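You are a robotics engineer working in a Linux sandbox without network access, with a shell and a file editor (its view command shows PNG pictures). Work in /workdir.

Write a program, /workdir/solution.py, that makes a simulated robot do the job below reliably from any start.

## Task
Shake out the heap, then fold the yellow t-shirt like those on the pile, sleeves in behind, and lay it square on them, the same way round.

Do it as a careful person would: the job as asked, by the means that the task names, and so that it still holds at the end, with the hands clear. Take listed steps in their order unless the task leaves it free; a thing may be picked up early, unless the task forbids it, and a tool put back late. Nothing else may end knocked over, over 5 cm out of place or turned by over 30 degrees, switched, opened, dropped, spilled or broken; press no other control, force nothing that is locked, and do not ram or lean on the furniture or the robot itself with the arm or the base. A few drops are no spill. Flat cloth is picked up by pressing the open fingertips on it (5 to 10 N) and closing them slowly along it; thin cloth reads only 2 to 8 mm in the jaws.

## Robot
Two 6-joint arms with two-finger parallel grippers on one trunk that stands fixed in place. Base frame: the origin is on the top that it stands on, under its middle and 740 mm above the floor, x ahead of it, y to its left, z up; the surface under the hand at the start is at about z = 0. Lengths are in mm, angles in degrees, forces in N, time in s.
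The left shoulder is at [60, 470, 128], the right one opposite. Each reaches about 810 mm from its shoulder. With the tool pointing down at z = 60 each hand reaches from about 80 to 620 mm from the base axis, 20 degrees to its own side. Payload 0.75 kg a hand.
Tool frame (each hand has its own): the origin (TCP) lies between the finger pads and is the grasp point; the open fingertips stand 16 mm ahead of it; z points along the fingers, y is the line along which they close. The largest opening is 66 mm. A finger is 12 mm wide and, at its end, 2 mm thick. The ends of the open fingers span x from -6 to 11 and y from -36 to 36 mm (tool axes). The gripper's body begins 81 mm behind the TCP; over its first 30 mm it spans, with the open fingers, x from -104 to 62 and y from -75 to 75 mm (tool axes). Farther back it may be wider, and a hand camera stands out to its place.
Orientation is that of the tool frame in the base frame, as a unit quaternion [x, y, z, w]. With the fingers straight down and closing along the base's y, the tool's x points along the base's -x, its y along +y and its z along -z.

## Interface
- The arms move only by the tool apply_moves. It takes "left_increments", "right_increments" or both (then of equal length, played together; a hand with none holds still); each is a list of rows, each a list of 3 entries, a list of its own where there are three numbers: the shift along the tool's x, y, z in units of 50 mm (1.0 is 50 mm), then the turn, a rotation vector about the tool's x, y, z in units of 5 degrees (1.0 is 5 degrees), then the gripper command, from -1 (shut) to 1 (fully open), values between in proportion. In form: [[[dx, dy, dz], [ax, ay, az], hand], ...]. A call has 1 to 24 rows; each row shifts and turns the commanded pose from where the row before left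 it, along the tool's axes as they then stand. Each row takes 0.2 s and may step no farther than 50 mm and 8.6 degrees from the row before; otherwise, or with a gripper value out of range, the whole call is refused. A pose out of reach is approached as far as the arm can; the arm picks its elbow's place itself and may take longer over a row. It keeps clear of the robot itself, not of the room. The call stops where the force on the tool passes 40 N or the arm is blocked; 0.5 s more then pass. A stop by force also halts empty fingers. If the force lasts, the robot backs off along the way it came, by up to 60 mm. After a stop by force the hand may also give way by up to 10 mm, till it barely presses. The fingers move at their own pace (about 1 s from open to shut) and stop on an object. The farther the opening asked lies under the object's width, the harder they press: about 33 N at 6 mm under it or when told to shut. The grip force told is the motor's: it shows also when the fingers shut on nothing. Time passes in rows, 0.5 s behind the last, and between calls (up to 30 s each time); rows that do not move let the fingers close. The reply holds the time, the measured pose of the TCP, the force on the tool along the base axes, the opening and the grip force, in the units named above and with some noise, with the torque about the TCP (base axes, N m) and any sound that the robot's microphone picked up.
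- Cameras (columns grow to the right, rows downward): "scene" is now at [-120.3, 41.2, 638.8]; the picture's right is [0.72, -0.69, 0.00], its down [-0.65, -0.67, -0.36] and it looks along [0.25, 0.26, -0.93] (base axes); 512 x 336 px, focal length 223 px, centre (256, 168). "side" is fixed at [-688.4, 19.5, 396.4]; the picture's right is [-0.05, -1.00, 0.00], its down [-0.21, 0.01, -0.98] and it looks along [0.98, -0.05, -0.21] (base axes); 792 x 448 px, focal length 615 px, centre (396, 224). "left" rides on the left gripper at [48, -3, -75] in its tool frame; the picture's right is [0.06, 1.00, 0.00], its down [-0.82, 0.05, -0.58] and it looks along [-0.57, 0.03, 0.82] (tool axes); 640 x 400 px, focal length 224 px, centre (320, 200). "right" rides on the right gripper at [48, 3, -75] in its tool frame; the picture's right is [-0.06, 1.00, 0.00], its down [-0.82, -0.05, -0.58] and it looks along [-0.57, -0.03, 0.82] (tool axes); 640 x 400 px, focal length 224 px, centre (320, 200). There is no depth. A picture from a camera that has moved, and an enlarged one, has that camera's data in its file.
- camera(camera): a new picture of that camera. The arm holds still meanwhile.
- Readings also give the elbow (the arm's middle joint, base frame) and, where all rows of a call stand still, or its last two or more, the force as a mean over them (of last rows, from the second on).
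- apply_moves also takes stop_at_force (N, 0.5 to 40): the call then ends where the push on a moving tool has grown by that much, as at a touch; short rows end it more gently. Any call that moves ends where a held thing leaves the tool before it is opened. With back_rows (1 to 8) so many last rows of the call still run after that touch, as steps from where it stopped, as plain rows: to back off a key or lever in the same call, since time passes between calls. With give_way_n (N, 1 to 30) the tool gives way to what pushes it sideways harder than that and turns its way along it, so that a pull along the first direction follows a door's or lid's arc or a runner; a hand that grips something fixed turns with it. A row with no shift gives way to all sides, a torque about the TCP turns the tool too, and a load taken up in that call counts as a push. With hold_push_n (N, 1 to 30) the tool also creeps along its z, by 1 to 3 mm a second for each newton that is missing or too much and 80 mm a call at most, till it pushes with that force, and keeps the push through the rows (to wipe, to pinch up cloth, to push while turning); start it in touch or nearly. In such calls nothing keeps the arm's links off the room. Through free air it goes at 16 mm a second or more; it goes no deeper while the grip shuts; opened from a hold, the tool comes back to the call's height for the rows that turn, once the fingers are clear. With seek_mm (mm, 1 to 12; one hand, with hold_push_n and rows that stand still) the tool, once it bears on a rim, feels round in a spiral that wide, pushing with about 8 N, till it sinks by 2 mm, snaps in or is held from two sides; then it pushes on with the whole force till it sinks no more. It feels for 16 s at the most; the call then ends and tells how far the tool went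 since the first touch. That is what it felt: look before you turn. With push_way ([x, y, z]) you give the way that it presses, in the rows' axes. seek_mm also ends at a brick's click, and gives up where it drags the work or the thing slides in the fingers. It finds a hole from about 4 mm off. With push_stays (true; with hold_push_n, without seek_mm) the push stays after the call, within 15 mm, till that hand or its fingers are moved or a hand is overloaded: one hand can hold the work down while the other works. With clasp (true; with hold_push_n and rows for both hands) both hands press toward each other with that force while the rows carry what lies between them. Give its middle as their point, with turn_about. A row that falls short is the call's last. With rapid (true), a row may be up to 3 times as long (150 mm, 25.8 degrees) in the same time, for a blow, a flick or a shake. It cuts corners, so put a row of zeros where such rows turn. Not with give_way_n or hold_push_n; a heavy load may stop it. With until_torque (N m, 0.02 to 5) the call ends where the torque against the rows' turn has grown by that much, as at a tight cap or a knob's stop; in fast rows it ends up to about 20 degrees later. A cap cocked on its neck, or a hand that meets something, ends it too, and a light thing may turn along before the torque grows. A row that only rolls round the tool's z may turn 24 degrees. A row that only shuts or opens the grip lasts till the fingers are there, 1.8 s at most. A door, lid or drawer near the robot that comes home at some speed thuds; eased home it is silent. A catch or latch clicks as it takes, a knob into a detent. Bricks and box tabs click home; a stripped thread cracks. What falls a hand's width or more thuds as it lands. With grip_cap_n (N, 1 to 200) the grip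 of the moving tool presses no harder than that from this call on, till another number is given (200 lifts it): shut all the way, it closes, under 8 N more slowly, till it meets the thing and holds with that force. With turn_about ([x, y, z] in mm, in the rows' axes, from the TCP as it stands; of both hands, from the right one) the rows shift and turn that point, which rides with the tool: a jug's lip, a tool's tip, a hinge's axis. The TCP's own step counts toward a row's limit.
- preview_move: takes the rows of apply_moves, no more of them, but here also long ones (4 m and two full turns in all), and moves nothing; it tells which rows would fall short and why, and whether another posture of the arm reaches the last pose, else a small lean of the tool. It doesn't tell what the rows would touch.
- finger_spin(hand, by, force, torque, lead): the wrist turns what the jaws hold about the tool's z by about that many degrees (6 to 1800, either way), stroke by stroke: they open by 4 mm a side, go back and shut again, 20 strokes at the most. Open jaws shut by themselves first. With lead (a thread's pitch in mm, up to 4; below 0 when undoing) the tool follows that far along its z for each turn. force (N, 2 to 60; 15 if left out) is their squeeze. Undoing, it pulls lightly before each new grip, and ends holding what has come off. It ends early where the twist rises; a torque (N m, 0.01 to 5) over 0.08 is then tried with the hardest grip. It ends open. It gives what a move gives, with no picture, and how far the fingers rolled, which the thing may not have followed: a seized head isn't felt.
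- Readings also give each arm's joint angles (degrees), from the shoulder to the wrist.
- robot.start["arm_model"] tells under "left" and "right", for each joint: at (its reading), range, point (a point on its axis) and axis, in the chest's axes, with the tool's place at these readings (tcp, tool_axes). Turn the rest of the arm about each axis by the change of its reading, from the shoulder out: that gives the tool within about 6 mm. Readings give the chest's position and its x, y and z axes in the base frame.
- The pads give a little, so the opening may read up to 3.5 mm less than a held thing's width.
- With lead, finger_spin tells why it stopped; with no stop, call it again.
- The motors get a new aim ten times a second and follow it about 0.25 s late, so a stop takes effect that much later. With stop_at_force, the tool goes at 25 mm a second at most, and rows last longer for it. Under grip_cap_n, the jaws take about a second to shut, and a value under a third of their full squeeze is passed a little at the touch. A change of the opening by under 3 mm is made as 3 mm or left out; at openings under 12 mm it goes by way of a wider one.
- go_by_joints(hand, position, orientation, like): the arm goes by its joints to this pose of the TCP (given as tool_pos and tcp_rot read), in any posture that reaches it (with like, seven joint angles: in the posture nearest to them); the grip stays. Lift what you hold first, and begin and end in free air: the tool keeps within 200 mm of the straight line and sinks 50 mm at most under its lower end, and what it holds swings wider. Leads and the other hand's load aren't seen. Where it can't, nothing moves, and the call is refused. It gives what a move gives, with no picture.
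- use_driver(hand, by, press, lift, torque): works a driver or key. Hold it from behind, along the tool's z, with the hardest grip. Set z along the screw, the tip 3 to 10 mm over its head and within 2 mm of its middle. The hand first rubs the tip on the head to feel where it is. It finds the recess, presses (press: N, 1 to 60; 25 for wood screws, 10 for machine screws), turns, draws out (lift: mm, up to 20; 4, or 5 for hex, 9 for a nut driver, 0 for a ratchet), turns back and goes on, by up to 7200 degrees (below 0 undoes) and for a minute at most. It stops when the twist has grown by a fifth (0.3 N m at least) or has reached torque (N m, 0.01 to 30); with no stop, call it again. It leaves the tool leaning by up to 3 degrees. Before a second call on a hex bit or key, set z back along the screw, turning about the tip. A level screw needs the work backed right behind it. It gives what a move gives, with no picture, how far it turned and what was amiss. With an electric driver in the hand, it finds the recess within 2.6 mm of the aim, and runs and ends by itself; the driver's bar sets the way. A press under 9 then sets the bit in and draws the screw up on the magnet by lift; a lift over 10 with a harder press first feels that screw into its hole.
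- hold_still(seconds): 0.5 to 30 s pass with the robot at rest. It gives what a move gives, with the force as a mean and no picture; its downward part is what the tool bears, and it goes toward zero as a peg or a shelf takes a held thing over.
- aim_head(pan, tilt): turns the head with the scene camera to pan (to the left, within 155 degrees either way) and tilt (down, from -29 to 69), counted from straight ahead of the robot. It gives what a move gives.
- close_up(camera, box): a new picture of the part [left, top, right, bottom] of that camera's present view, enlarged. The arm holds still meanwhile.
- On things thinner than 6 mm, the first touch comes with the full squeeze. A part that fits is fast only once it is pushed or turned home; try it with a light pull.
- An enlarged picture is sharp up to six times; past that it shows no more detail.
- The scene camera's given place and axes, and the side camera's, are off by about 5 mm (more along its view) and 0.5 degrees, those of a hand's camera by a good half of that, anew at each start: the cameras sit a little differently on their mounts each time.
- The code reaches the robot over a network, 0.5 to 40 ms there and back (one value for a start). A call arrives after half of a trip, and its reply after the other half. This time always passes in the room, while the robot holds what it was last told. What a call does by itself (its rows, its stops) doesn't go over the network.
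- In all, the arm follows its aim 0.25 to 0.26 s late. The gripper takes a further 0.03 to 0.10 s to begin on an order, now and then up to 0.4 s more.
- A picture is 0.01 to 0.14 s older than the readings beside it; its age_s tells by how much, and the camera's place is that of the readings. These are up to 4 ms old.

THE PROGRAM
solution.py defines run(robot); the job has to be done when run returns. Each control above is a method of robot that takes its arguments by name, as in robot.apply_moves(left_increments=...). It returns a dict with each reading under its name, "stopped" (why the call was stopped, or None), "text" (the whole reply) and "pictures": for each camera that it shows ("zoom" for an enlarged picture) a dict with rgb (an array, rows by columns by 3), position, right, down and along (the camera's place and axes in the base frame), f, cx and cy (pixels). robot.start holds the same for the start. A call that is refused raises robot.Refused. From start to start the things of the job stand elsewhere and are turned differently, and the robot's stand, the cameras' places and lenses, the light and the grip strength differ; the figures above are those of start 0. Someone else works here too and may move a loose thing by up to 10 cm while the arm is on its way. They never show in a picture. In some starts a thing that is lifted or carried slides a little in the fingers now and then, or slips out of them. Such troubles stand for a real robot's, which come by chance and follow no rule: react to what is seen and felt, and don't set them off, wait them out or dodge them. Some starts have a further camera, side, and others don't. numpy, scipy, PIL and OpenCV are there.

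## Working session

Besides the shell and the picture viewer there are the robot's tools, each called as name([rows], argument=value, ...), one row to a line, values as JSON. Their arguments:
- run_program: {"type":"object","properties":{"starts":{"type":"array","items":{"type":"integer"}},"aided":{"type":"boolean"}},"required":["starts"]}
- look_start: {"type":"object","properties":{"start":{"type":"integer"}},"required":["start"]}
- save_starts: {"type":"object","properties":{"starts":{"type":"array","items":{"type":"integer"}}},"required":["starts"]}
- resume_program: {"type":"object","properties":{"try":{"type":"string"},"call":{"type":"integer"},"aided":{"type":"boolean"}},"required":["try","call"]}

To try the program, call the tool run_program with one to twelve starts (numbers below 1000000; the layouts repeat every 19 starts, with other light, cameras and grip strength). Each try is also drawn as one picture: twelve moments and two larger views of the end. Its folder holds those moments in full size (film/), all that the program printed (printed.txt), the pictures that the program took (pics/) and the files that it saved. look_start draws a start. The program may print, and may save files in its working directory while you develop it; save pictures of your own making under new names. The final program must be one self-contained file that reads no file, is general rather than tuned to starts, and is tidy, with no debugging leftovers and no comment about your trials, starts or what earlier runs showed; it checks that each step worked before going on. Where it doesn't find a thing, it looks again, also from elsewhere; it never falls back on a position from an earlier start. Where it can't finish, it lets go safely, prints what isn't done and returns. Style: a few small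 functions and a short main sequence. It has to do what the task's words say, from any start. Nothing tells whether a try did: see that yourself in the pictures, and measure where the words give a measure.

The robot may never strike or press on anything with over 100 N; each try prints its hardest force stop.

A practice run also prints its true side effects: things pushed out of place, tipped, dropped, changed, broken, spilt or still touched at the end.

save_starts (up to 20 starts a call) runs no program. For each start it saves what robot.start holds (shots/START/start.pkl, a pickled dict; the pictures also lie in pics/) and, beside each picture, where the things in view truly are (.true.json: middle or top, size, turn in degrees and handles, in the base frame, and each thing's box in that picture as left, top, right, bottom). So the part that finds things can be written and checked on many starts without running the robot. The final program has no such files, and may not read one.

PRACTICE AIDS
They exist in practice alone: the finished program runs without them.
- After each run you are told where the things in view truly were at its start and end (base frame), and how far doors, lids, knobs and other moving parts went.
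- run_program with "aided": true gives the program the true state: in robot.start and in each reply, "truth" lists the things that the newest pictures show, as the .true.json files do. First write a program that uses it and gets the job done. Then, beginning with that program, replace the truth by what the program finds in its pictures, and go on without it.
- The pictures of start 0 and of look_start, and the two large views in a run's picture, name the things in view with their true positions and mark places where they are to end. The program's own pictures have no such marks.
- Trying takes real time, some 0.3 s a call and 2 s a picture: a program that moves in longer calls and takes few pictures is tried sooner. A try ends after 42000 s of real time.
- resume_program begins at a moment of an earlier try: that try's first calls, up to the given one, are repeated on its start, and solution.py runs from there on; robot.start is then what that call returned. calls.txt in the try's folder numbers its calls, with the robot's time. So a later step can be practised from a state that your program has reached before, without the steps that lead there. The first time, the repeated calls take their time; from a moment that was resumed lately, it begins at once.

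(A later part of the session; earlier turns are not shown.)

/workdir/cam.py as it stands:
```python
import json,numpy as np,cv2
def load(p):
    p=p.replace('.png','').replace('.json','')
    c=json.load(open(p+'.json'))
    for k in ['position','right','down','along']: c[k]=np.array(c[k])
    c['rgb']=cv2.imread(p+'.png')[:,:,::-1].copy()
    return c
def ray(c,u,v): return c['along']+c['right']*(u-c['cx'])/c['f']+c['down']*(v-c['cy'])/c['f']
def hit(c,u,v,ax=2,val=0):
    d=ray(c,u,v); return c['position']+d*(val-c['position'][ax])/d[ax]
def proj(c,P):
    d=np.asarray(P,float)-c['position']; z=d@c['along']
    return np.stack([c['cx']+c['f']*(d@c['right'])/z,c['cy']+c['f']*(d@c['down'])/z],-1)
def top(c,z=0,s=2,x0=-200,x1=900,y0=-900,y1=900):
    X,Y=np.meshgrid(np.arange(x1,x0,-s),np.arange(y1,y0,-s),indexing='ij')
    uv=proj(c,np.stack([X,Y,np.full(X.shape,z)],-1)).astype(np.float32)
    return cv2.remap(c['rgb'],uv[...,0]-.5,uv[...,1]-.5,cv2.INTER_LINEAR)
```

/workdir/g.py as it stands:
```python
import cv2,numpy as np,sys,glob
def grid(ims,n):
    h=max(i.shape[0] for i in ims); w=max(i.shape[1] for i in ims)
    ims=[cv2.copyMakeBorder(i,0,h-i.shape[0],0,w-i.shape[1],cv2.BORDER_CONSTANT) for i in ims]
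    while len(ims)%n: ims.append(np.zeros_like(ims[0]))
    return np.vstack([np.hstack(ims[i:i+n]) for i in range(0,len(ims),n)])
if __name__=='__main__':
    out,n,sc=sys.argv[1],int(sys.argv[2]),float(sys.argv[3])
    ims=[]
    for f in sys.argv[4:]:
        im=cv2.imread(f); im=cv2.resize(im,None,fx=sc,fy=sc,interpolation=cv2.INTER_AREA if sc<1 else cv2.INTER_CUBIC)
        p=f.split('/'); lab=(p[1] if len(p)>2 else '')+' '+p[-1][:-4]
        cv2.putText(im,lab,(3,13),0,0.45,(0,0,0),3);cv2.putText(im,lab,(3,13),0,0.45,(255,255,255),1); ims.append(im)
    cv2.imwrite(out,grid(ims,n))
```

```bash
cd /workdir; mkdir -p src; cat > src/a_motion.py <<'E'
import math
import time

import cv2
import numpy as np
from scipy import ndimage
from scipy.spatial.transform import Rotation

SHOULDER = {"left": np.array([60.0, 470.0, 128.0]), "right": np.array([60.0, -470.0, 128.0])}
HANDS = ("left", "right")
OTHER = {"left": "right", "right": "left"}
UPPER_ARM, FOREARM, WRIST_TO_TCP, TIP = 305.9, 300.0, 200.0, 16.0
UP = np.array([0.0, 0.0, 1.0])
OPEN, SHUT = 1.0, -1.0


def unit(v):
    v = np.asarray(v, float)
    return v / max(np.linalg.norm(v), 1e-9)


def heading(v):
    return math.degrees(math.atan2(v[1], v[0]))


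def wrap(angle, period=360.0):
    return (angle + period / 2) % period - period / 2


def at(xy, z):
    return np.array([xy[0], xy[1], z], float)


def tool_axes(yaw, lean=0.0, roll=0.0):
    """Fingers down, then leaning toward the heading `yaw`, then rolled about themselves."""
    return Rotation.from_euler("ZYZ", [yaw, 180.0 - lean, roll], degrees=True).as_matrix()


def outward(hand, point):
    return heading(np.asarray(point)[:2] - SHOULDER[hand][:2])


def joints(hand, point, axes):
    """Joint angles (waist, shoulder, elbow, forearm, wrist, roll) for a pose, or None out of reach."""
    w = np.asarray(point) - WRIST_TO_TCP * axes[:, 2] - SHOULDER[hand]
    far = np.linalg.norm(w)
    if not 130 < far < UPPER_ARM + FOREARM - 6:
        return None
    waist = heading(w)
    rise = math.degrees(math.atan2(w[2], math.hypot(w[0], w[1])))
    upper = rise + math.degrees(math.acos((UPPER_ARM**2 + far**2 - FOREARM**2) / (2 * UPPER_ARM * far)))
    fore = rise - math.degrees(math.acos((FOREARM**2 + far**2 - UPPER_ARM**2) / (2 * FOREARM * far)))
    m = tool_axes(waist, 90 + fore).T @ axes
    twist = wrap(math.degrees(math.atan2(m[1, 2], m[0, 2])), 180)
    m = Rotation.from_euler("Z", -twist, degrees=True).as_matrix() @ m
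    bend = math.degrees(math.atan2(m[0, 2], m[2, 2]))
    roll = math.degrees(math.atan2(m[1, 0], m[1, 1]))
    shoulder = 78.75 - upper
    return np.array([waist, shoulder, 90 - fore - shoulder, twist, bend, roll])


class Arms:
    """Moves the two hands through poses in the base frame."""

    def __init__(self, robot):
        self.robot = robot
        self.reply = robot.start
        self.grip = {h: OPEN if self.width(h) > 30 else SHUT for h in HANDS}
        self.aim = {h: self.pose(h) for h in HANDS}

    def pos(self, hand):
        return np.array(self.reply[hand + "_tool_pos"], float)

    def pose(self, hand):
        return self.pos(hand), Rotation.from_quat(self.reply[hand + "_tcp_rot"]).as_matrix()

    def width(self, hand):
        return self.reply[hand + "_width"]

    def force(self, hand):
        return np.array(self.reply[hand + "_wrist_force"], float)

    def play(self, tracks, **options):
        """Runs one row for each (point, axes, grip) of the hands' tracks; tells why it stopped, if it did."""
        count = len(next(iter(tracks.values())))
        for first in range(0, count, 24):
            rows = {}
            for hand, track in tracks.items():
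                point, axes = self.aim[hand]
                rows[hand + "_increments"] = out = []
                for goal, goal_axes, grip in track[first:first + 24]:
                    turn = Rotation.from_matrix(axes.T @ goal_axes).as_rotvec(degrees=True)
                    out.append([(axes.T @ (goal - point) / 50).tolist(), (turn / 5).tolist(), float(grip)])
                    point, axes, self.grip[hand] = goal, goal_axes, grip
                self.aim[hand] = point, axes
            self.reply = self.robot.apply_moves(**rows, **options)
            if self.reply["stopped"]:
                for hand in tracks:
                    self.aim[hand] = self.pose(hand)
                return self.reply["stopped"]
        return None

    def move(self, step=45.0, turn=8.0, **paths):
        return self.play(self.tracks(paths, step, turn))

    def tracks(self, paths, step=45.0, turn=8.0):
        tracks = {h: [] for h in paths}
        last = {h: self.aim[h] for h in paths}
        for k in range(len(next(iter(paths.values())))):
            legs = {}
            for h in paths:
                goal, axes = paths[h][k]
                axes = last[h][1] if axes is None else axes
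                legs[h] = (np.asarray(goal, float) - last[h][0], Rotation.from_matrix(last[h][1].T @ axes).as_rotvec())
            n = max(1, *(math.ceil(max(np.linalg.norm(d) / step, math.degrees(np.linalg.norm(r)) / turn)) for d, r in legs.values()))
            for h, (d, r) in legs.items():
                for i in range(1, n + 1):
                    tracks[h].append((last[h][0] + d * i / n, last[h][1] @ Rotation.from_rotvec(r * i / n).as_matrix(), self.grip[h]))
                last[h] = tracks[h][-1][:2]
        return tracks

    def jaws(self, hands, grip, rows=1, **options):
        return self.play({h: [(*self.aim[h], g) for g in np.linspace(self.grip[h], grip, rows + 1)[1:]] for h in hands}, **options)
E
cat > src/dbg.py <<'E'

T0=time.time()
np.set_printoptions(precision=1,suppress=True,linewidth=200)
def st(A,tag,hands=HANDS):
    r=A.reply
    s=f"{tag} t={r['time']} real={time.time()-T0:.0f} stop={r['stopped']}"
    for h in hands:
        s+=f" | {h[0]} pos={A.pos(h)} err={A.pos(h)-A.aim[h][0]} F={A.force(h)} w={A.width(h)} g={r[h+'_grip_force']}"
    print(s)
def truth(r):
    for t in r.get('truth',{}).get('things',[]) if isinstance(r.get('truth'),dict) else r.get('truth') or []:
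        if t['name']=='yellow t-shirt': return t
E
cat > e.py <<'E'
def run(robot):
    A=Arms(robot)
    print(robot.start['truth'])
    print(joints('left',*A.pose('left')),joints('right',*A.pose('right')))
    robot.aim_head(pan=10,tilt=45)
    p=np.array([125,165,0.]); R=tool_axes(outward('left',p))
    A.move(left=[(at(p,200),R)]); st(A,'above',['left'])
    A.move(left=[(at(p,200),R)]); st(A,'same',['left'])
    A.move(left=[(at(p,190),R)]); st(A,'190',['left'])
    A.move(left=[(at(p,200),R)]); st(A,'200',['left'])
    robot.camera(camera='left')
    A.move(left=[(at(p,90),R)],step=30); st(A,'down',['left'])
    robot.camera(camera='left');robot.camera(camera='side')
    A.jaws(['left'],SHUT); st(A,'shut',['left'])
    q=np.array([280,90,600.])
    A.move(left=[(at(p,300),R),(q,tool_axes(outward('left',q),80))]); st(A,'up',['left'])
    print(A.reply['text'])
    for c in ('scene','side','left'): r=robot.camera(camera=c); print(truth(r))
E
cat src/a_motion.py src/dbg.py e.py > solution.py
```

```text
(no output)
```

run_program(starts=[0], aided=true)

```text
start 0: the program ran to its end; ended at 14 s after 14 calls; force stops 0; side effects: class tee is still touched; picture: runs/003_start0/film.png
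truly, at the start (base frame, mm): yellow t-shirt middle [129.0, 162.0, 36.0], its own corners (two of the hem, then the upper outer ends) [[56.0, 166.0, 3.0], [141.0, 183.0, 20.0], [145.0, 61.0, 1.0], [75.0, 239.0, 1.0]], the middle of its top edge [221.0, 114.0, 3.0], 17% lying open; folded yellow t-shirt middle [76.0, -247.0, 31.0], turned -95.0 degrees; folded yellow t-shirt middle [85.0, -249.0, 10.0], turned -97.0 degrees
truly, at the end (base frame, mm): yellow t-shirt middle [292.0, 55.0, 461.0], its own corners (two of the hem, then the upper outer ends) [[275.0, -17.0, 420.0], [339.0, 60.0, 431.0], [341.0, 64.0, 311.0], [318.0, -11.0, 323.0]], the middle of its top edge [255.0, 134.0, 335.0], 10% lying open; folded yellow t-shirt middle [76.0, -247.0, 31.0], turned -95.0 degrees; folded yellow t-shirt middle [85.0, -249.0, 10.0], turned -97.0 degrees
 166.3 203.9] err=[2.4 1.3 3.9] F=[0.  0.1 3.6] w=66.0 g=0.0
same t=4.8 real=15 stop=None | l pos=[127.  165.8 203. ] err=[2.  0.8 3. ] F=[-0.1 -0.3  2.3] w=66.0 g=0.0
190 t=5.5 real=17 stop=None | l pos=[127.2 165.3 193.5] err=[2.2 0.3 3.5] F=[ 1.2 -0.5  5. ] w=66.0 g=0.0
200 t=6.2 real=21 stop=None | l pos=[125.8 167.4 196.6] err=[ 0.8  2.4 -3.4] F=[-1.2  7.  -5. ] w=66.0 g=0.1
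down t=7.6 real=36 stop=None | l pos=[127.  163.4  95.1] err=[ 2.  -1.6  5.1] F=[-0.7 -1.   4.8] w=66.0 g=0.1
shut t=10.0 real=96 stop=None | l pos=[127.2 163.7  92.3] err=[ 2.2 -1.3  2.3] F=[0.  0.4 2.6] w=3.3 g=33.1
up t=13.8 real=171 stop=None | l pos=[275.9  90.4 595.5] err=[-4.1  0.4 -4.5] F=[ -4.6   5.9 -12.1] w=3.3 g=33.0
time: 13.8
left_tool_pos: [275.9, 90.4, 595.5]
left_tcp_rot: [0.391, 0.665, -0.316, 0.552]
left_wrist_force: [-4.6, 5.9, -12.1]
left_wrist_torque: [0.26, 0.08, -0.04]
left_width: 3.3
left_grip_force: 33.0
left_joint angles: [60.5, -8.0, 0.0, 56.2, -0.3, 52.8, -0.4]
left_elbow: [68.0, 455.0, 433.1]
right_tool_pos: [396.4, -469.8, 204.5]
right_tcp_rot: [0.002, 1.0, 0.002, -0.004]
right_wrist_force: [0.2, -0.4, 0.0]
right_wrist_torque: [-0.05, 0.12, 0.0]
right_width: 66.0
right_grip_force: 0.0
right_joint angles: [0.0, -3.8, 0.0, 99.0, 0.2, 85.4, 0.1]
right_elbow: [99.1, -470.0, 431.1]
left joints allow a turn about the tool's z of: [170.0, -170.0]
chest position: [-0.1, -0.1, 128.1]
chest axes: [[1.0, 0.0, 0.0], [0.0, 1.0, 0.0], [0.0, 0.0, 1.0]]
head pan, tilt: [10.0, 45.0]
{'name': 'yellow t-shirt', 'centre': [290.0, 55.0, 461.0], 'corners': [[230.0, 21.0, 472.0], [333.0, -12.0, 335.0], [379.0, 91.0, 488.0], [232.0, 133.0, 337.0]], 'top_z': 624.0, 'own_corners': [[274.0, -21.0, 422.0], [338.0, 57.0, 431.0], [337.0, 62.0, 310.0], [313.0, -12.0, 322.0]], 'lies_open': 0.11, 'neck': [250.0, 135.0, 335.0]}
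{'name': 'yellow t-shirt', 'centre': [291.0, 55.0, 461.0], 'corners': [[231.0, 23.0, 471.0], [326.0, -17.0, 332.0], [379.0, 93.0, 489.0], [235.0, 133.0, 337.0]], 'top_z': 624.0, 'own_corners': [[275.0, -19.0, 421.0], [339.0, 58.0, 431.0], [339.0, 62.0, 310.0], [315.0, -13.0, 323.0]], 'lies_open': 0.1, 'neck': [253.0, 134.0, 335.0]}
{'name': 'yellow t-shirt', 'centre': [292.0, 55.0, 461.0], 'corners': [[232.0, 25.0, 471.0], [329.0, -15.0, 332.0], [378.0, 95.0, 489.0], [237.0, 132.0, 337.0]], 'top_z': 625.0, 'own_corners': [[275.0, -17.0, 421.0], [339.0, 59.0, 431.0], [341.0, 63.0, 311.0], [318.0, -12.0, 323.0]], 'lies_open': 0.1, 'neck': [255.0, 134.0, 335.0]}
```

```bash
cd /workdir; head -c 1500 runs/003_start0/printed.txt; cat runs/003_start0/calls.txt; python3 g.py v/a.png 3 0.85 $(ls runs/003_start0/pics/*.png | grep -v 000_)
```

```text
[{'name': 'yellow t-shirt', 'centre': [129.0, 162.0, 36.0], 'corners': [[23.0, 187.0, 12.0], [161.0, 49.0, 7.0], [227.0, 132.0, 2.0], [66.0, 262.0, 10.0]], 'top_z': 132.0, 'own_corners': [[56.0, 166.0, 3.0], [141.0, 183.0, 20.0], [145.0, 61.0, 1.0], [75.0, 239.0, 1.0]], 'lies_open': 0.17, 'neck': [221.0, 114.0, 3.0]}, {'name': 'folded yellow t-shirt', 'centre': [76.0, -247.0, 31.0], 'size': [215.0, 244.0, 21.0], 'yaw': -95.0, 'tilt': 0, 'foot_top_z': [21.0, 41.0]}, {'name': 'folded yellow t-shirt', 'centre': [85.0, -249.0, 10.0], 'size': [215.0, 244.0, 21.0], 'yaw': -97.0, 'tilt': 0, 'foot_top_z': [-2.0, 22.0]}]
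[-35.4 -15.6  81.1  -0.  114.9 -35.4] [ 0.  -3.8 99.   0.1 85.4  0.1]
above t=4.1 real=14 stop=None | l pos=[127.4 166.3 203.9] err=[2.4 1.3 3.9] F=[0.  0.1 3.6] w=66.0 g=0.0
same t=4.8 real=15 stop=None | l pos=[127.  165.8 203. ] err=[2.  0.8 3. ] F=[-0.1 -0.3  2.3] w=66.0 g=0.0
190 t=5.5 real=17 stop=None | l pos=[127.2 165.3 193.5] err=[2.2 0.3 3.5] F=[ 1.2 -0.5  5. ] w=66.0 g=0.0
200 t=6.2 real=21 stop=None | l pos=[125.8 167.4 196.6] err=[ 0.8  2.4 -3.4] F=[-1.2  7.  -5. ] w=66.0 g=0.1
down t=7.6 real=36 stop=None | l pos=[127.  163.4  95.1] err=[ 2.  -1.6  5.1] F=[-0.7 -1.   4.8] w=66.0 g=0.1
shut t=10.0 real=96 stop=None | l pos=[127.2 163.7  92.3] err=[ 2.2 -1.3  2.3] F=[0.  0.4 2.6] w=3.3 g=33.1
up t=13.8 real=171 stop=None | l pos=[275.9  90.4 595.5] err=[-4.1  0.4 -4.5] F=[ -4.6   5.9 -12.1] w=3.3 g=33.0
time: 13.8
left_tool_pos: [275.9, 90.4, 595.5]
left_1 1.5 s aim_head
2 4.1 s apply_moves
3 4.8 s apply_moves
4 5.5 s apply_moves
5 6.2 s apply_moves
6 6.3 s camera
7 7.6 s apply_moves
8 7.6 s camera
9 7.7 s camera
10 10.0 s apply_moves
11 13.8 s apply_moves
12 13.8 s camera
13 13.8 s camera
14 13.9 s camera
```

View /workdir/v/a.png

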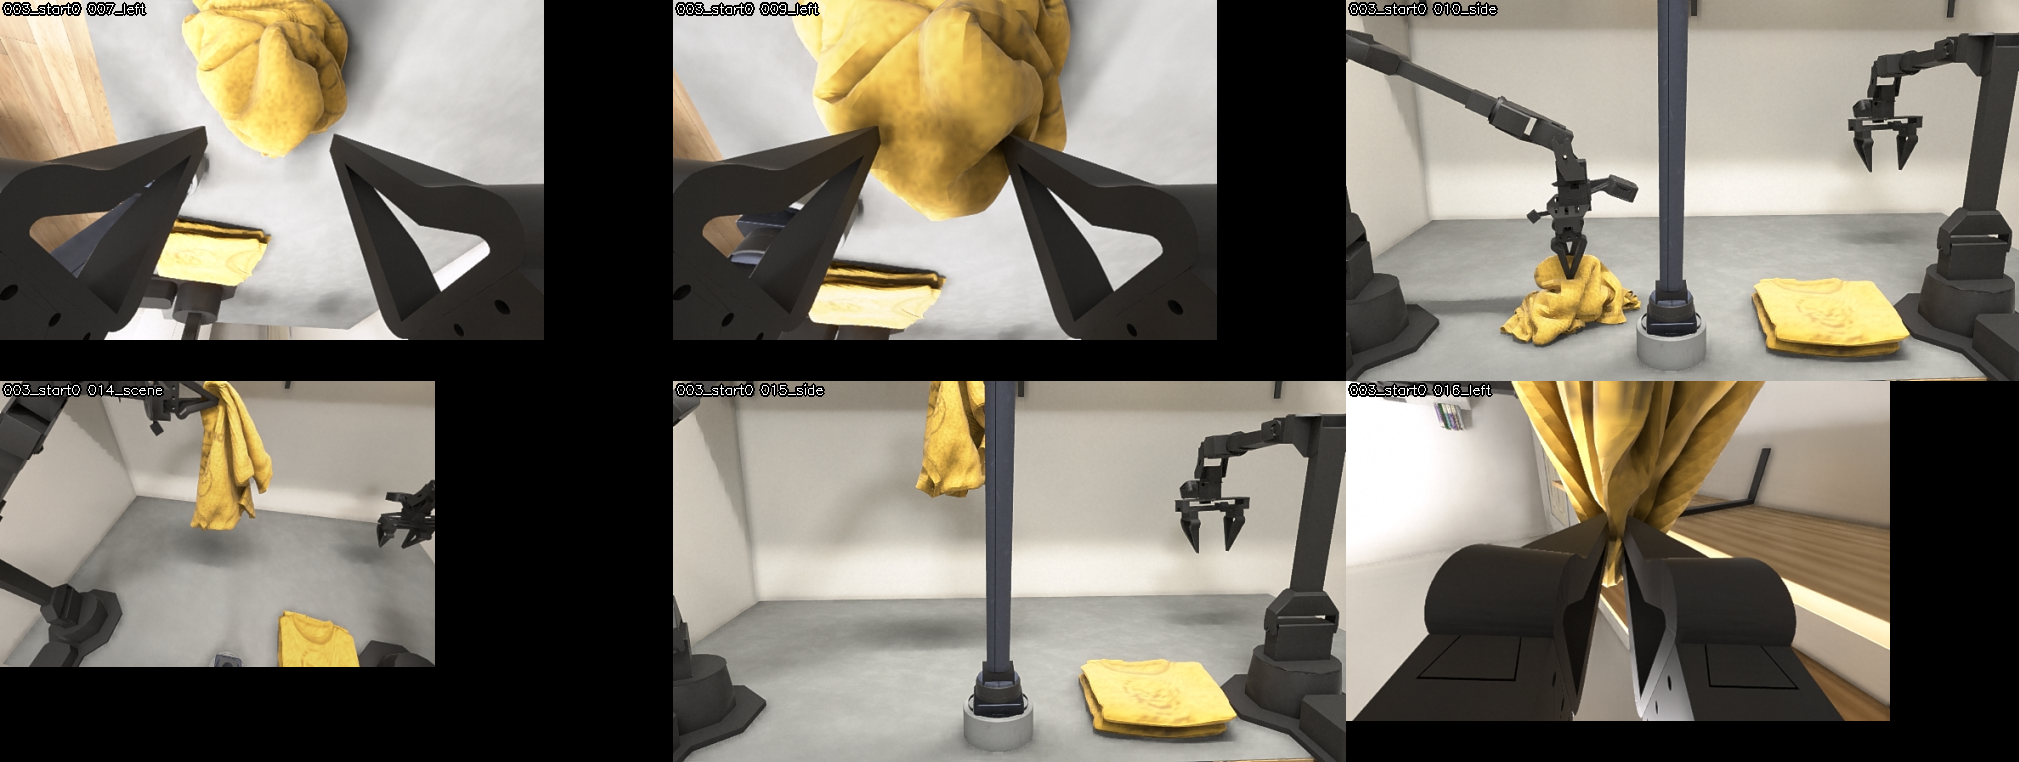

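run_program(starts=[0,4,1,11], aided=true)

```text
start 0: the program ran to its end; ended at 21 s after 14 calls; force stops 0; side effects: class tee is still touched; picture: runs/004_start0/film.png
truly, at the start (base frame, mm): yellow t-shirt middle [129.0, 162.0, 36.0], its own corners (two of the hem, then the upper outer ends) [[56.0, 166.0, 3.0], [141.0, 183.0, 20.0], [145.0, 61.0, 1.0], [75.0, 239.0, 1.0]], the middle of its top edge [221.0, 114.0, 3.0], 17% lying open; folded yellow t-shirt middle [76.0, -247.0, 31.0], turned -95.0 degrees; folded yellow t-shirt middle [85.0, -249.0, 10.0], turned -97.0 degrees
truly, at the end (base frame, mm): yellow t-shirt middle [423.0, 179.0, 57.0], its own corners (two of the hem, then the upper outer ends) [[446.0, 112.0, 9.0], [441.0, 198.0, 23.0], [428.0, 83.0, 9.0], [292.0, 62.0, 7.0]], the middle of its top edge [286.0, 159.0, 2.0], 22% lying open; folded yellow t-shirt middle [76.0, -247.0, 31.0], turned -95.0 degrees; folded yellow t-shirt middle [85.0, -249.0, 10.0], turned -97.0 degrees
clock 1798705922.153624
down t=4.7 real=27 stop=None | l pos=[131.4 161.1  90.9] err=[ 2.4 -0.9  5.9] F=[ 0.4 -0.5  3.8] w=66.0 g=0.0
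shut t=12.0 real=260 stop=None | l pos=[130.9 162.7  86.3] err=[1.9 0.7 1.3] F=[-0.5  2.4  3.3] w=8.4 g=10.4
up t=14.9 real=341 stop=None | l pos=[245.6  80.4 515. ] err=[-4.4  0.4 -5. ] F=[ -4.5   7.1 -11.6] w=7.9 g=9.1
hang {'own_corners': [[240.0, -40.0, 352.0], [274.0, 35.0, 386.0], [295.0, -28.0, 287.0], [210.0, -15.0, 230.0]], 'neck': [305.0, 103.0, 247.0], 'lies_open': 0.11}
shake t=17.4 real=402 stop=None | l pos=[246.8  79.2 518.3] err=[-3.2 -0.8 -1.7] F=[ -3.4   8.2 -13.4] w=7.9 g=9.5
shaken {'own_corners': [[231.0, -26.0, 347.0], [270.0, 43.0, 388.0], [271.0, 5.0, 277.0], [194.0, 7.0, 229.0]], 'neck': [264.0, 122.0, 244.0], 'lies_open': 0.11}
laid t=20.4 real=470 stop=None | l pos=[475.  230.1 161.6] err=[-5.   0.1  0.6] F=[-9.   4.8 -3.2] w=7.7 g=8.9
laid {'own_corners': [[446.0, 112.0, 9.0], [441.0, 197.0, 23.0], [428.0, 83.0, 9.0], [292.0, 62.0, 7.0]], 'neck': [286.0, 158.0, 2.0], 'lies_open': 0.22}
clock 1798706397.9525764

start 4: the program ran to its end; ended at 20 s after 14 calls; force stops 0; side effects: class tee is still touched; picture: runs/004_start4/film.png
truly, at the start (base frame, mm): yellow t-shirt middle [121.0, 148.0, 36.0], its own corners (two of the hem, then the upper outer ends) [[194.0, 144.0, 3.0], [109.0, 127.0, 20.0], [105.0, 249.0, 1.0], [175.0, 71.0, 1.0]], the middle of its top edge [29.0, 196.0, 3.0], 17% lying open; folded yellow t-shirt middle [161.0, -214.0, 31.0], turned -104.0 degrees; folded yellow t-shirt middle [171.0, -216.0, 10.0], turned -107.0 degrees
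truly, at the end (base frame, mm): yellow t-shirt middle [432.0, 173.0, 49.0], its own corners (two of the hem, then the upper outer ends) [[370.0, 160.0, 2.0], [458.0, 161.0, 24.0], [324.0, 131.0, 11.0], [413.0, 82.0, 1.0]], the middle of its top edge [336.0, 119.0, 18.0], 18% lying open; folded yellow t-shirt middle [161.0, -214.0, 31.0], turned -104.0 degrees; folded yellow t-shirt middle [171.0, -216.0, 10.0], turned -107.0 degrees
clock 1798705928.4704707
down t=4.5 real=25 stop=None | l pos=[123.4 147.6  88.6] err=[ 2.4 -0.4  3.6] F=[-0.1 -0.9  3.6] w=66.0 g=0.0
shut t=11.8 real=263 stop=None | l pos=[123.1 148.4  84.7] err=[ 2.1  0.4 -0.3] F=[0.7 2.  1.5] w=7.3 g=8.2
up t=14.7 real=340 stop=None | l pos=[244.3  78.3 515.7] err=[-5.7 -1.7 -4.3] F=[ -4.4   7.5 -10.6] w=6.9 g=8.0
hang {'own_corners': [[307.0, 38.0, 309.0], [282.0, 12.0, 394.0], [211.0, 59.0, 291.0], [331.0, -6.0, 248.0]], 'neck': [197.0, 50.0, 307.0], 'lies_open': 0.13}
shake t=17.2 real=391 stop=None | l pos=[249.1  79.5 523.4] err=[-0.9 -0.5  3.4] F=[ -2.9   8.3 -13.2] w=6.9 g=8.2
shaken {'own_corners': [[295.0, 57.0, 299.0], [285.0, 16.0, 399.0], [210.0, 57.0, 295.0], [331.0, 13.0, 249.0]], 'neck': [196.0, 58.0, 316.0], 'lies_open': 0.12}
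laid t=20.4 real=457 stop=None | l pos=[476.6 227.6 140.3] err=[-3.4 -2.4 -0.7] F=[-7.7  4.9 -2. ] w=6.6 g=7.7
laid {'own_corners': [[370.0, 160.0, 2.0], [458.0, 161.0, 24.0], [324.0, 131.0, 11.0], [413.0, 82.0, 1.0]], 'neck': [336.0, 119.0, 17.0], 'lies_open': 0.18}
clock 1798706391.6246724

start 1: the program ran to its end; ended at 20 s after 14 calls; force stops 0; side effects: class tee is still touched; picture: runs/004_start1/film.png
truly, at the start (base frame, mm): yellow t-shirt middle [79.0, 212.0, 36.0], its own corners (two of the hem, then the upper outer ends) [[6.0, 216.0, 3.0], [91.0, 233.0, 20.0], [95.0, 111.0, 1.0], [25.0, 289.0, 1.0]], the middle of its top edge [171.0, 164.0, 3.0], 17% lying open; folded yellow t-shirt middle [97.0, -203.0, 31.0], turned -73.0 degrees; folded yellow t-shirt middle [106.0, -190.0, 10.0], turned -76.0 degrees
truly, at the end (base frame, mm): yellow t-shirt middle [409.0, 181.0, 60.0], its own corners (two of the hem, then the upper outer ends) [[462.0, 107.0, 2.0], [488.0, 221.0, 13.0], [378.0, 91.0, 1.0], [261.0, 121.0, 3.0]], the middle of its top edge [292.0, 117.0, 10.0], 21% lying open; folded yellow t-shirt middle [97.0, -203.0, 31.0], turned -73.0 degrees; folded yellow t-shirt middle [106.0, -190.0, 10.0], turned -76.0 degrees
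clock 1798705925.4539611
down t=4.6 real=27 stop=None | l pos=[ 82.2 212.   88.1] err=[3.2 0.  3.1] F=[ 0.9 -1.2  3.8] w=65.9 g=0.1
shut t=12.1 real=270 stop=None | l pos=[ 82.4 213.1  84.5] err=[ 3.4  1.1 -0.5] F=[1.  2.  2.9] w=6.1 g=11.6
up t=15.0 real=349 stop=None | l pos=[243.3  80.6 515. ] err=[-6.7  0.6 -5. ] F=[ -4.6   8.5 -12. ] w=4.6 g=33.0
hang {'own_corners': [[236.0, -40.0, 368.0], [312.0, 45.0, 400.0], [328.0, 51.0, 254.0], [202.0, 55.0, 230.0]], 'neck': [215.0, 54.0, 233.0], 'lies_open': 0.1}
shake t=17.5 real=403 stop=None | l pos=[248.9  78.7 515.3] err=[-1.1 -1.3 -4.7] F=[ -2.5   8.7 -14.1] w=4.6 g=32.6
shaken {'own_corners': [[219.0, -15.0, 350.0], [314.0, 46.0, 398.0], [306.0, 43.0, 246.0], [193.0, 76.0, 232.0]], 'neck': [228.0, 55.0, 232.0], 'lies_open': 0.11}
laid t=20.4 real=467 stop=None | l pos=[474.7 230.9 158.7] err=[-5.3  0.9  0.7] F=[-9.1  5.9 -3.3] w=4.5 g=33.1
laid {'own_corners': [[462.0, 107.0, 2.0], [489.0, 221.0, 13.0], [378.0, 91.0, 1.0], [261.0, 121.0, 4.0]], 'neck': [292.0, 117.0, 10.0], 'lies_open': 0.21}
clock 1798706396.3282223

start 11: the program ran to its end; ended at 21 s after 14 calls; force stops 0; side effects: class tee is still touched; picture: runs/004_start11/film.png
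truly, at the start (base frame, mm): yellow t-shirt middle [71.0, 198.0, 36.0], its own corners (two of the hem, then the upper outer ends) [[144.0, 194.0, 3.0], [59.0, 177.0, 20.0], [55.0, 299.0, 1.0], [125.0, 121.0, 1.0]], the middle of its top edge [-21.0, 246.0, 3.0], 17% lying open
truly, at the end (base frame, mm): yellow t-shirt middle [428.0, 187.0, 62.0], its own corners (two of the hem, then the upper outer ends) [[373.0, 237.0, 1.0], [447.0, 174.0, 22.0], [338.0, 174.0, 2.0], [386.0, 108.0, 1.0]], the middle of its top edge [330.0, 140.0, 16.0], 17% lying open; folded yellow t-shirt middle [56.0, -199.0, 31.0], turned -75.0 degrees; folded yellow t-shirt middle [66.0, -186.0, 10.0], turned -78.0 degrees
clock 1798705923.86992
down t=4.8 real=19 stop=None | l pos=[ 71.3 196.8  90.2] err=[ 0.3 -1.2  5.2] F=[ 0.9 -1.2  5.1] w=65.9 g=0.0
shut t=12.3 real=251 stop=None | l pos=[ 71.6 197.4  86. ] err=[ 0.6 -0.6  1. ] F=[-0.8  2.   2.2] w=7.0 g=5.2
up t=15.4 real=332 stop=None | l pos=[244.8  82.6 516.2] err=[-5.2  2.6 -3.8] F=[ -3.4   6.3 -11.8] w=7.0 g=4.5
hang {'own_corners': [[280.0, 91.0, 284.0], [279.0, 23.0, 379.0], [236.0, 76.0, 289.0], [333.0, 11.0, 233.0]], 'neck': [192.0, 57.0, 296.0], 'lies_open': 0.14}
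shake t=17.9 real=386 stop=None | l pos=[244.3  82.1 515.9] err=[-5.7  2.1 -4.1] F=[ -2.1   7.7 -13.5] w=7.0 g=4.8
shaken {'own_corners': [[263.0, 120.0, 275.0], [276.0, 33.0, 368.0], [236.0, 86.0, 288.0], [311.0, 37.0, 222.0]], 'neck': [182.0, 81.0, 298.0], 'lies_open': 0.12}
laid t=20.9 real=449 stop=None | l pos=[476.5 227.7 167. ] err=[-3.5 -2.3 -1. ] F=[-8.   4.6 -4.3] w=6.9 g=4.1
laid {'own_corners': [[373.0, 237.0, 1.0], [447.0, 174.0, 22.0], [338.0, 174.0, 2.0], [386.0, 108.0, 1.0]], 'neck': [330.0, 140.0, 16.0], 'lies_open': 0.17}
clock 1798706379.086442
```

```bash
cd /workdir; grep -h clock runs/00[4-7]*/printed.txt
```

```text
clock 1798705922.153624
clock 1798706397.9525764
clock 1798705925.4539611
clock 1798706396.3282223
clock 1798705923.86992
clock 1798706379.086442
clock 1798705928.4704707
clock 1798706391.6246724
```

```bash
cd /workdir; ls runs/004_start0/pics/*.png; python3 g.py v/a.png 4 0.75 $(for s in 0 4 1; do ls runs/004_start$s/pics/*.png | grep -v 000_ | sed -n '3p;4p;7p;8p'; done)
```

```text
runs/004_start0/pics/000_left.png
runs/004_start0/pics/000_right.png
runs/004_start0/pics/000_scene.png
runs/004_start0/pics/000_side.png
runs/004_start0/pics/006_right.png
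runs/004_start0/pics/007_scene.png
runs/004_start0/pics/009_right.png
runs/004_start0/pics/010_scene.png
runs/004_start0/pics/012_right.png
runs/004_start0/pics/013_side.png
runs/004_start0/pics/014_scene.png
runs/004_start0/pics/015_zoom.png
```

View /workdir/v/a.png

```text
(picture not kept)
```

```bash
cd /workdir
python3 - <<'E'
from cam import *
from g import grid
ims=[]
for s in range(19):
    c=load(f'shots/{s}/pics/000_scene')
    im=top(c,s=3,x0=-70,x1=670,y0=-450,y1=580).astype(float)
    ok=im.sum(2)>150
    y=1-im[...,2]/np.maximum(1,(im[...,0]+im[...,1])/2)
    print(s,np.percentile(y[ok&(y<.4)],[5,50,95,99]).round(2),np.percentile(y[ok&(y>.4)],[1,5,50,95]).round(2), round(c['f']))
E
```

```text
0 [0.04 0.05 0.07 0.16] [0.42 0.51 0.59 0.64] 223
1 [0.07 0.08 0.1  0.17] [0.42 0.51 0.63 0.66] 243
2 [0.02 0.04 0.09 0.23] [0.41 0.44 0.55 0.64] 214
3 [-0.01  0.01  0.02  0.18] [0.42 0.45 0.55 0.61] 231
4 [0.03 0.05 0.11 0.23] [0.42 0.48 0.61 0.65] 195
5 [0.08 0.1  0.12 0.2 ] [0.43 0.51 0.64 0.67] 250
6 [0.03 0.05 0.07 0.17] [0.42 0.47 0.57 0.64] 234
7 [0.02 0.03 0.06 0.23] [0.42 0.46 0.59 0.66] 194
8 [0.04 0.05 0.08 0.19] [0.43 0.49 0.59 0.64] 264
9 [0.19 0.2  0.22 0.28] [0.43 0.5  0.65 0.71] 240
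10 [0.04 0.05 0.07 0.18] [0.42 0.49 0.61 0.66] 202
11 [-0.06 -0.05 -0.03  0.18] [0.42 0.46 0.57 0.61] 196
12 [-0.05 -0.04 -0.02  0.11] [0.42 0.46 0.55 0.59] 264
13 [-0.05 -0.04 -0.02  0.16] [0.42 0.47 0.56 0.6 ] 247
14 [-0.05 -0.03 -0.02  0.19] [0.42 0.47 0.57 0.6 ] 206
15 [0.06 0.07 0.09 0.18] [0.42 0.49 0.57 0.64] 250
16 [-0.01  0.    0.01  0.16] [0.42 0.47 0.57 0.61] 229
17 [0.02 0.03 0.05 0.2 ] [0.42 0.47 0.53 0.61] 214
18 [0.08 0.1  0.13 0.22] [0.41 0.45 0.59 0.67] 264
```

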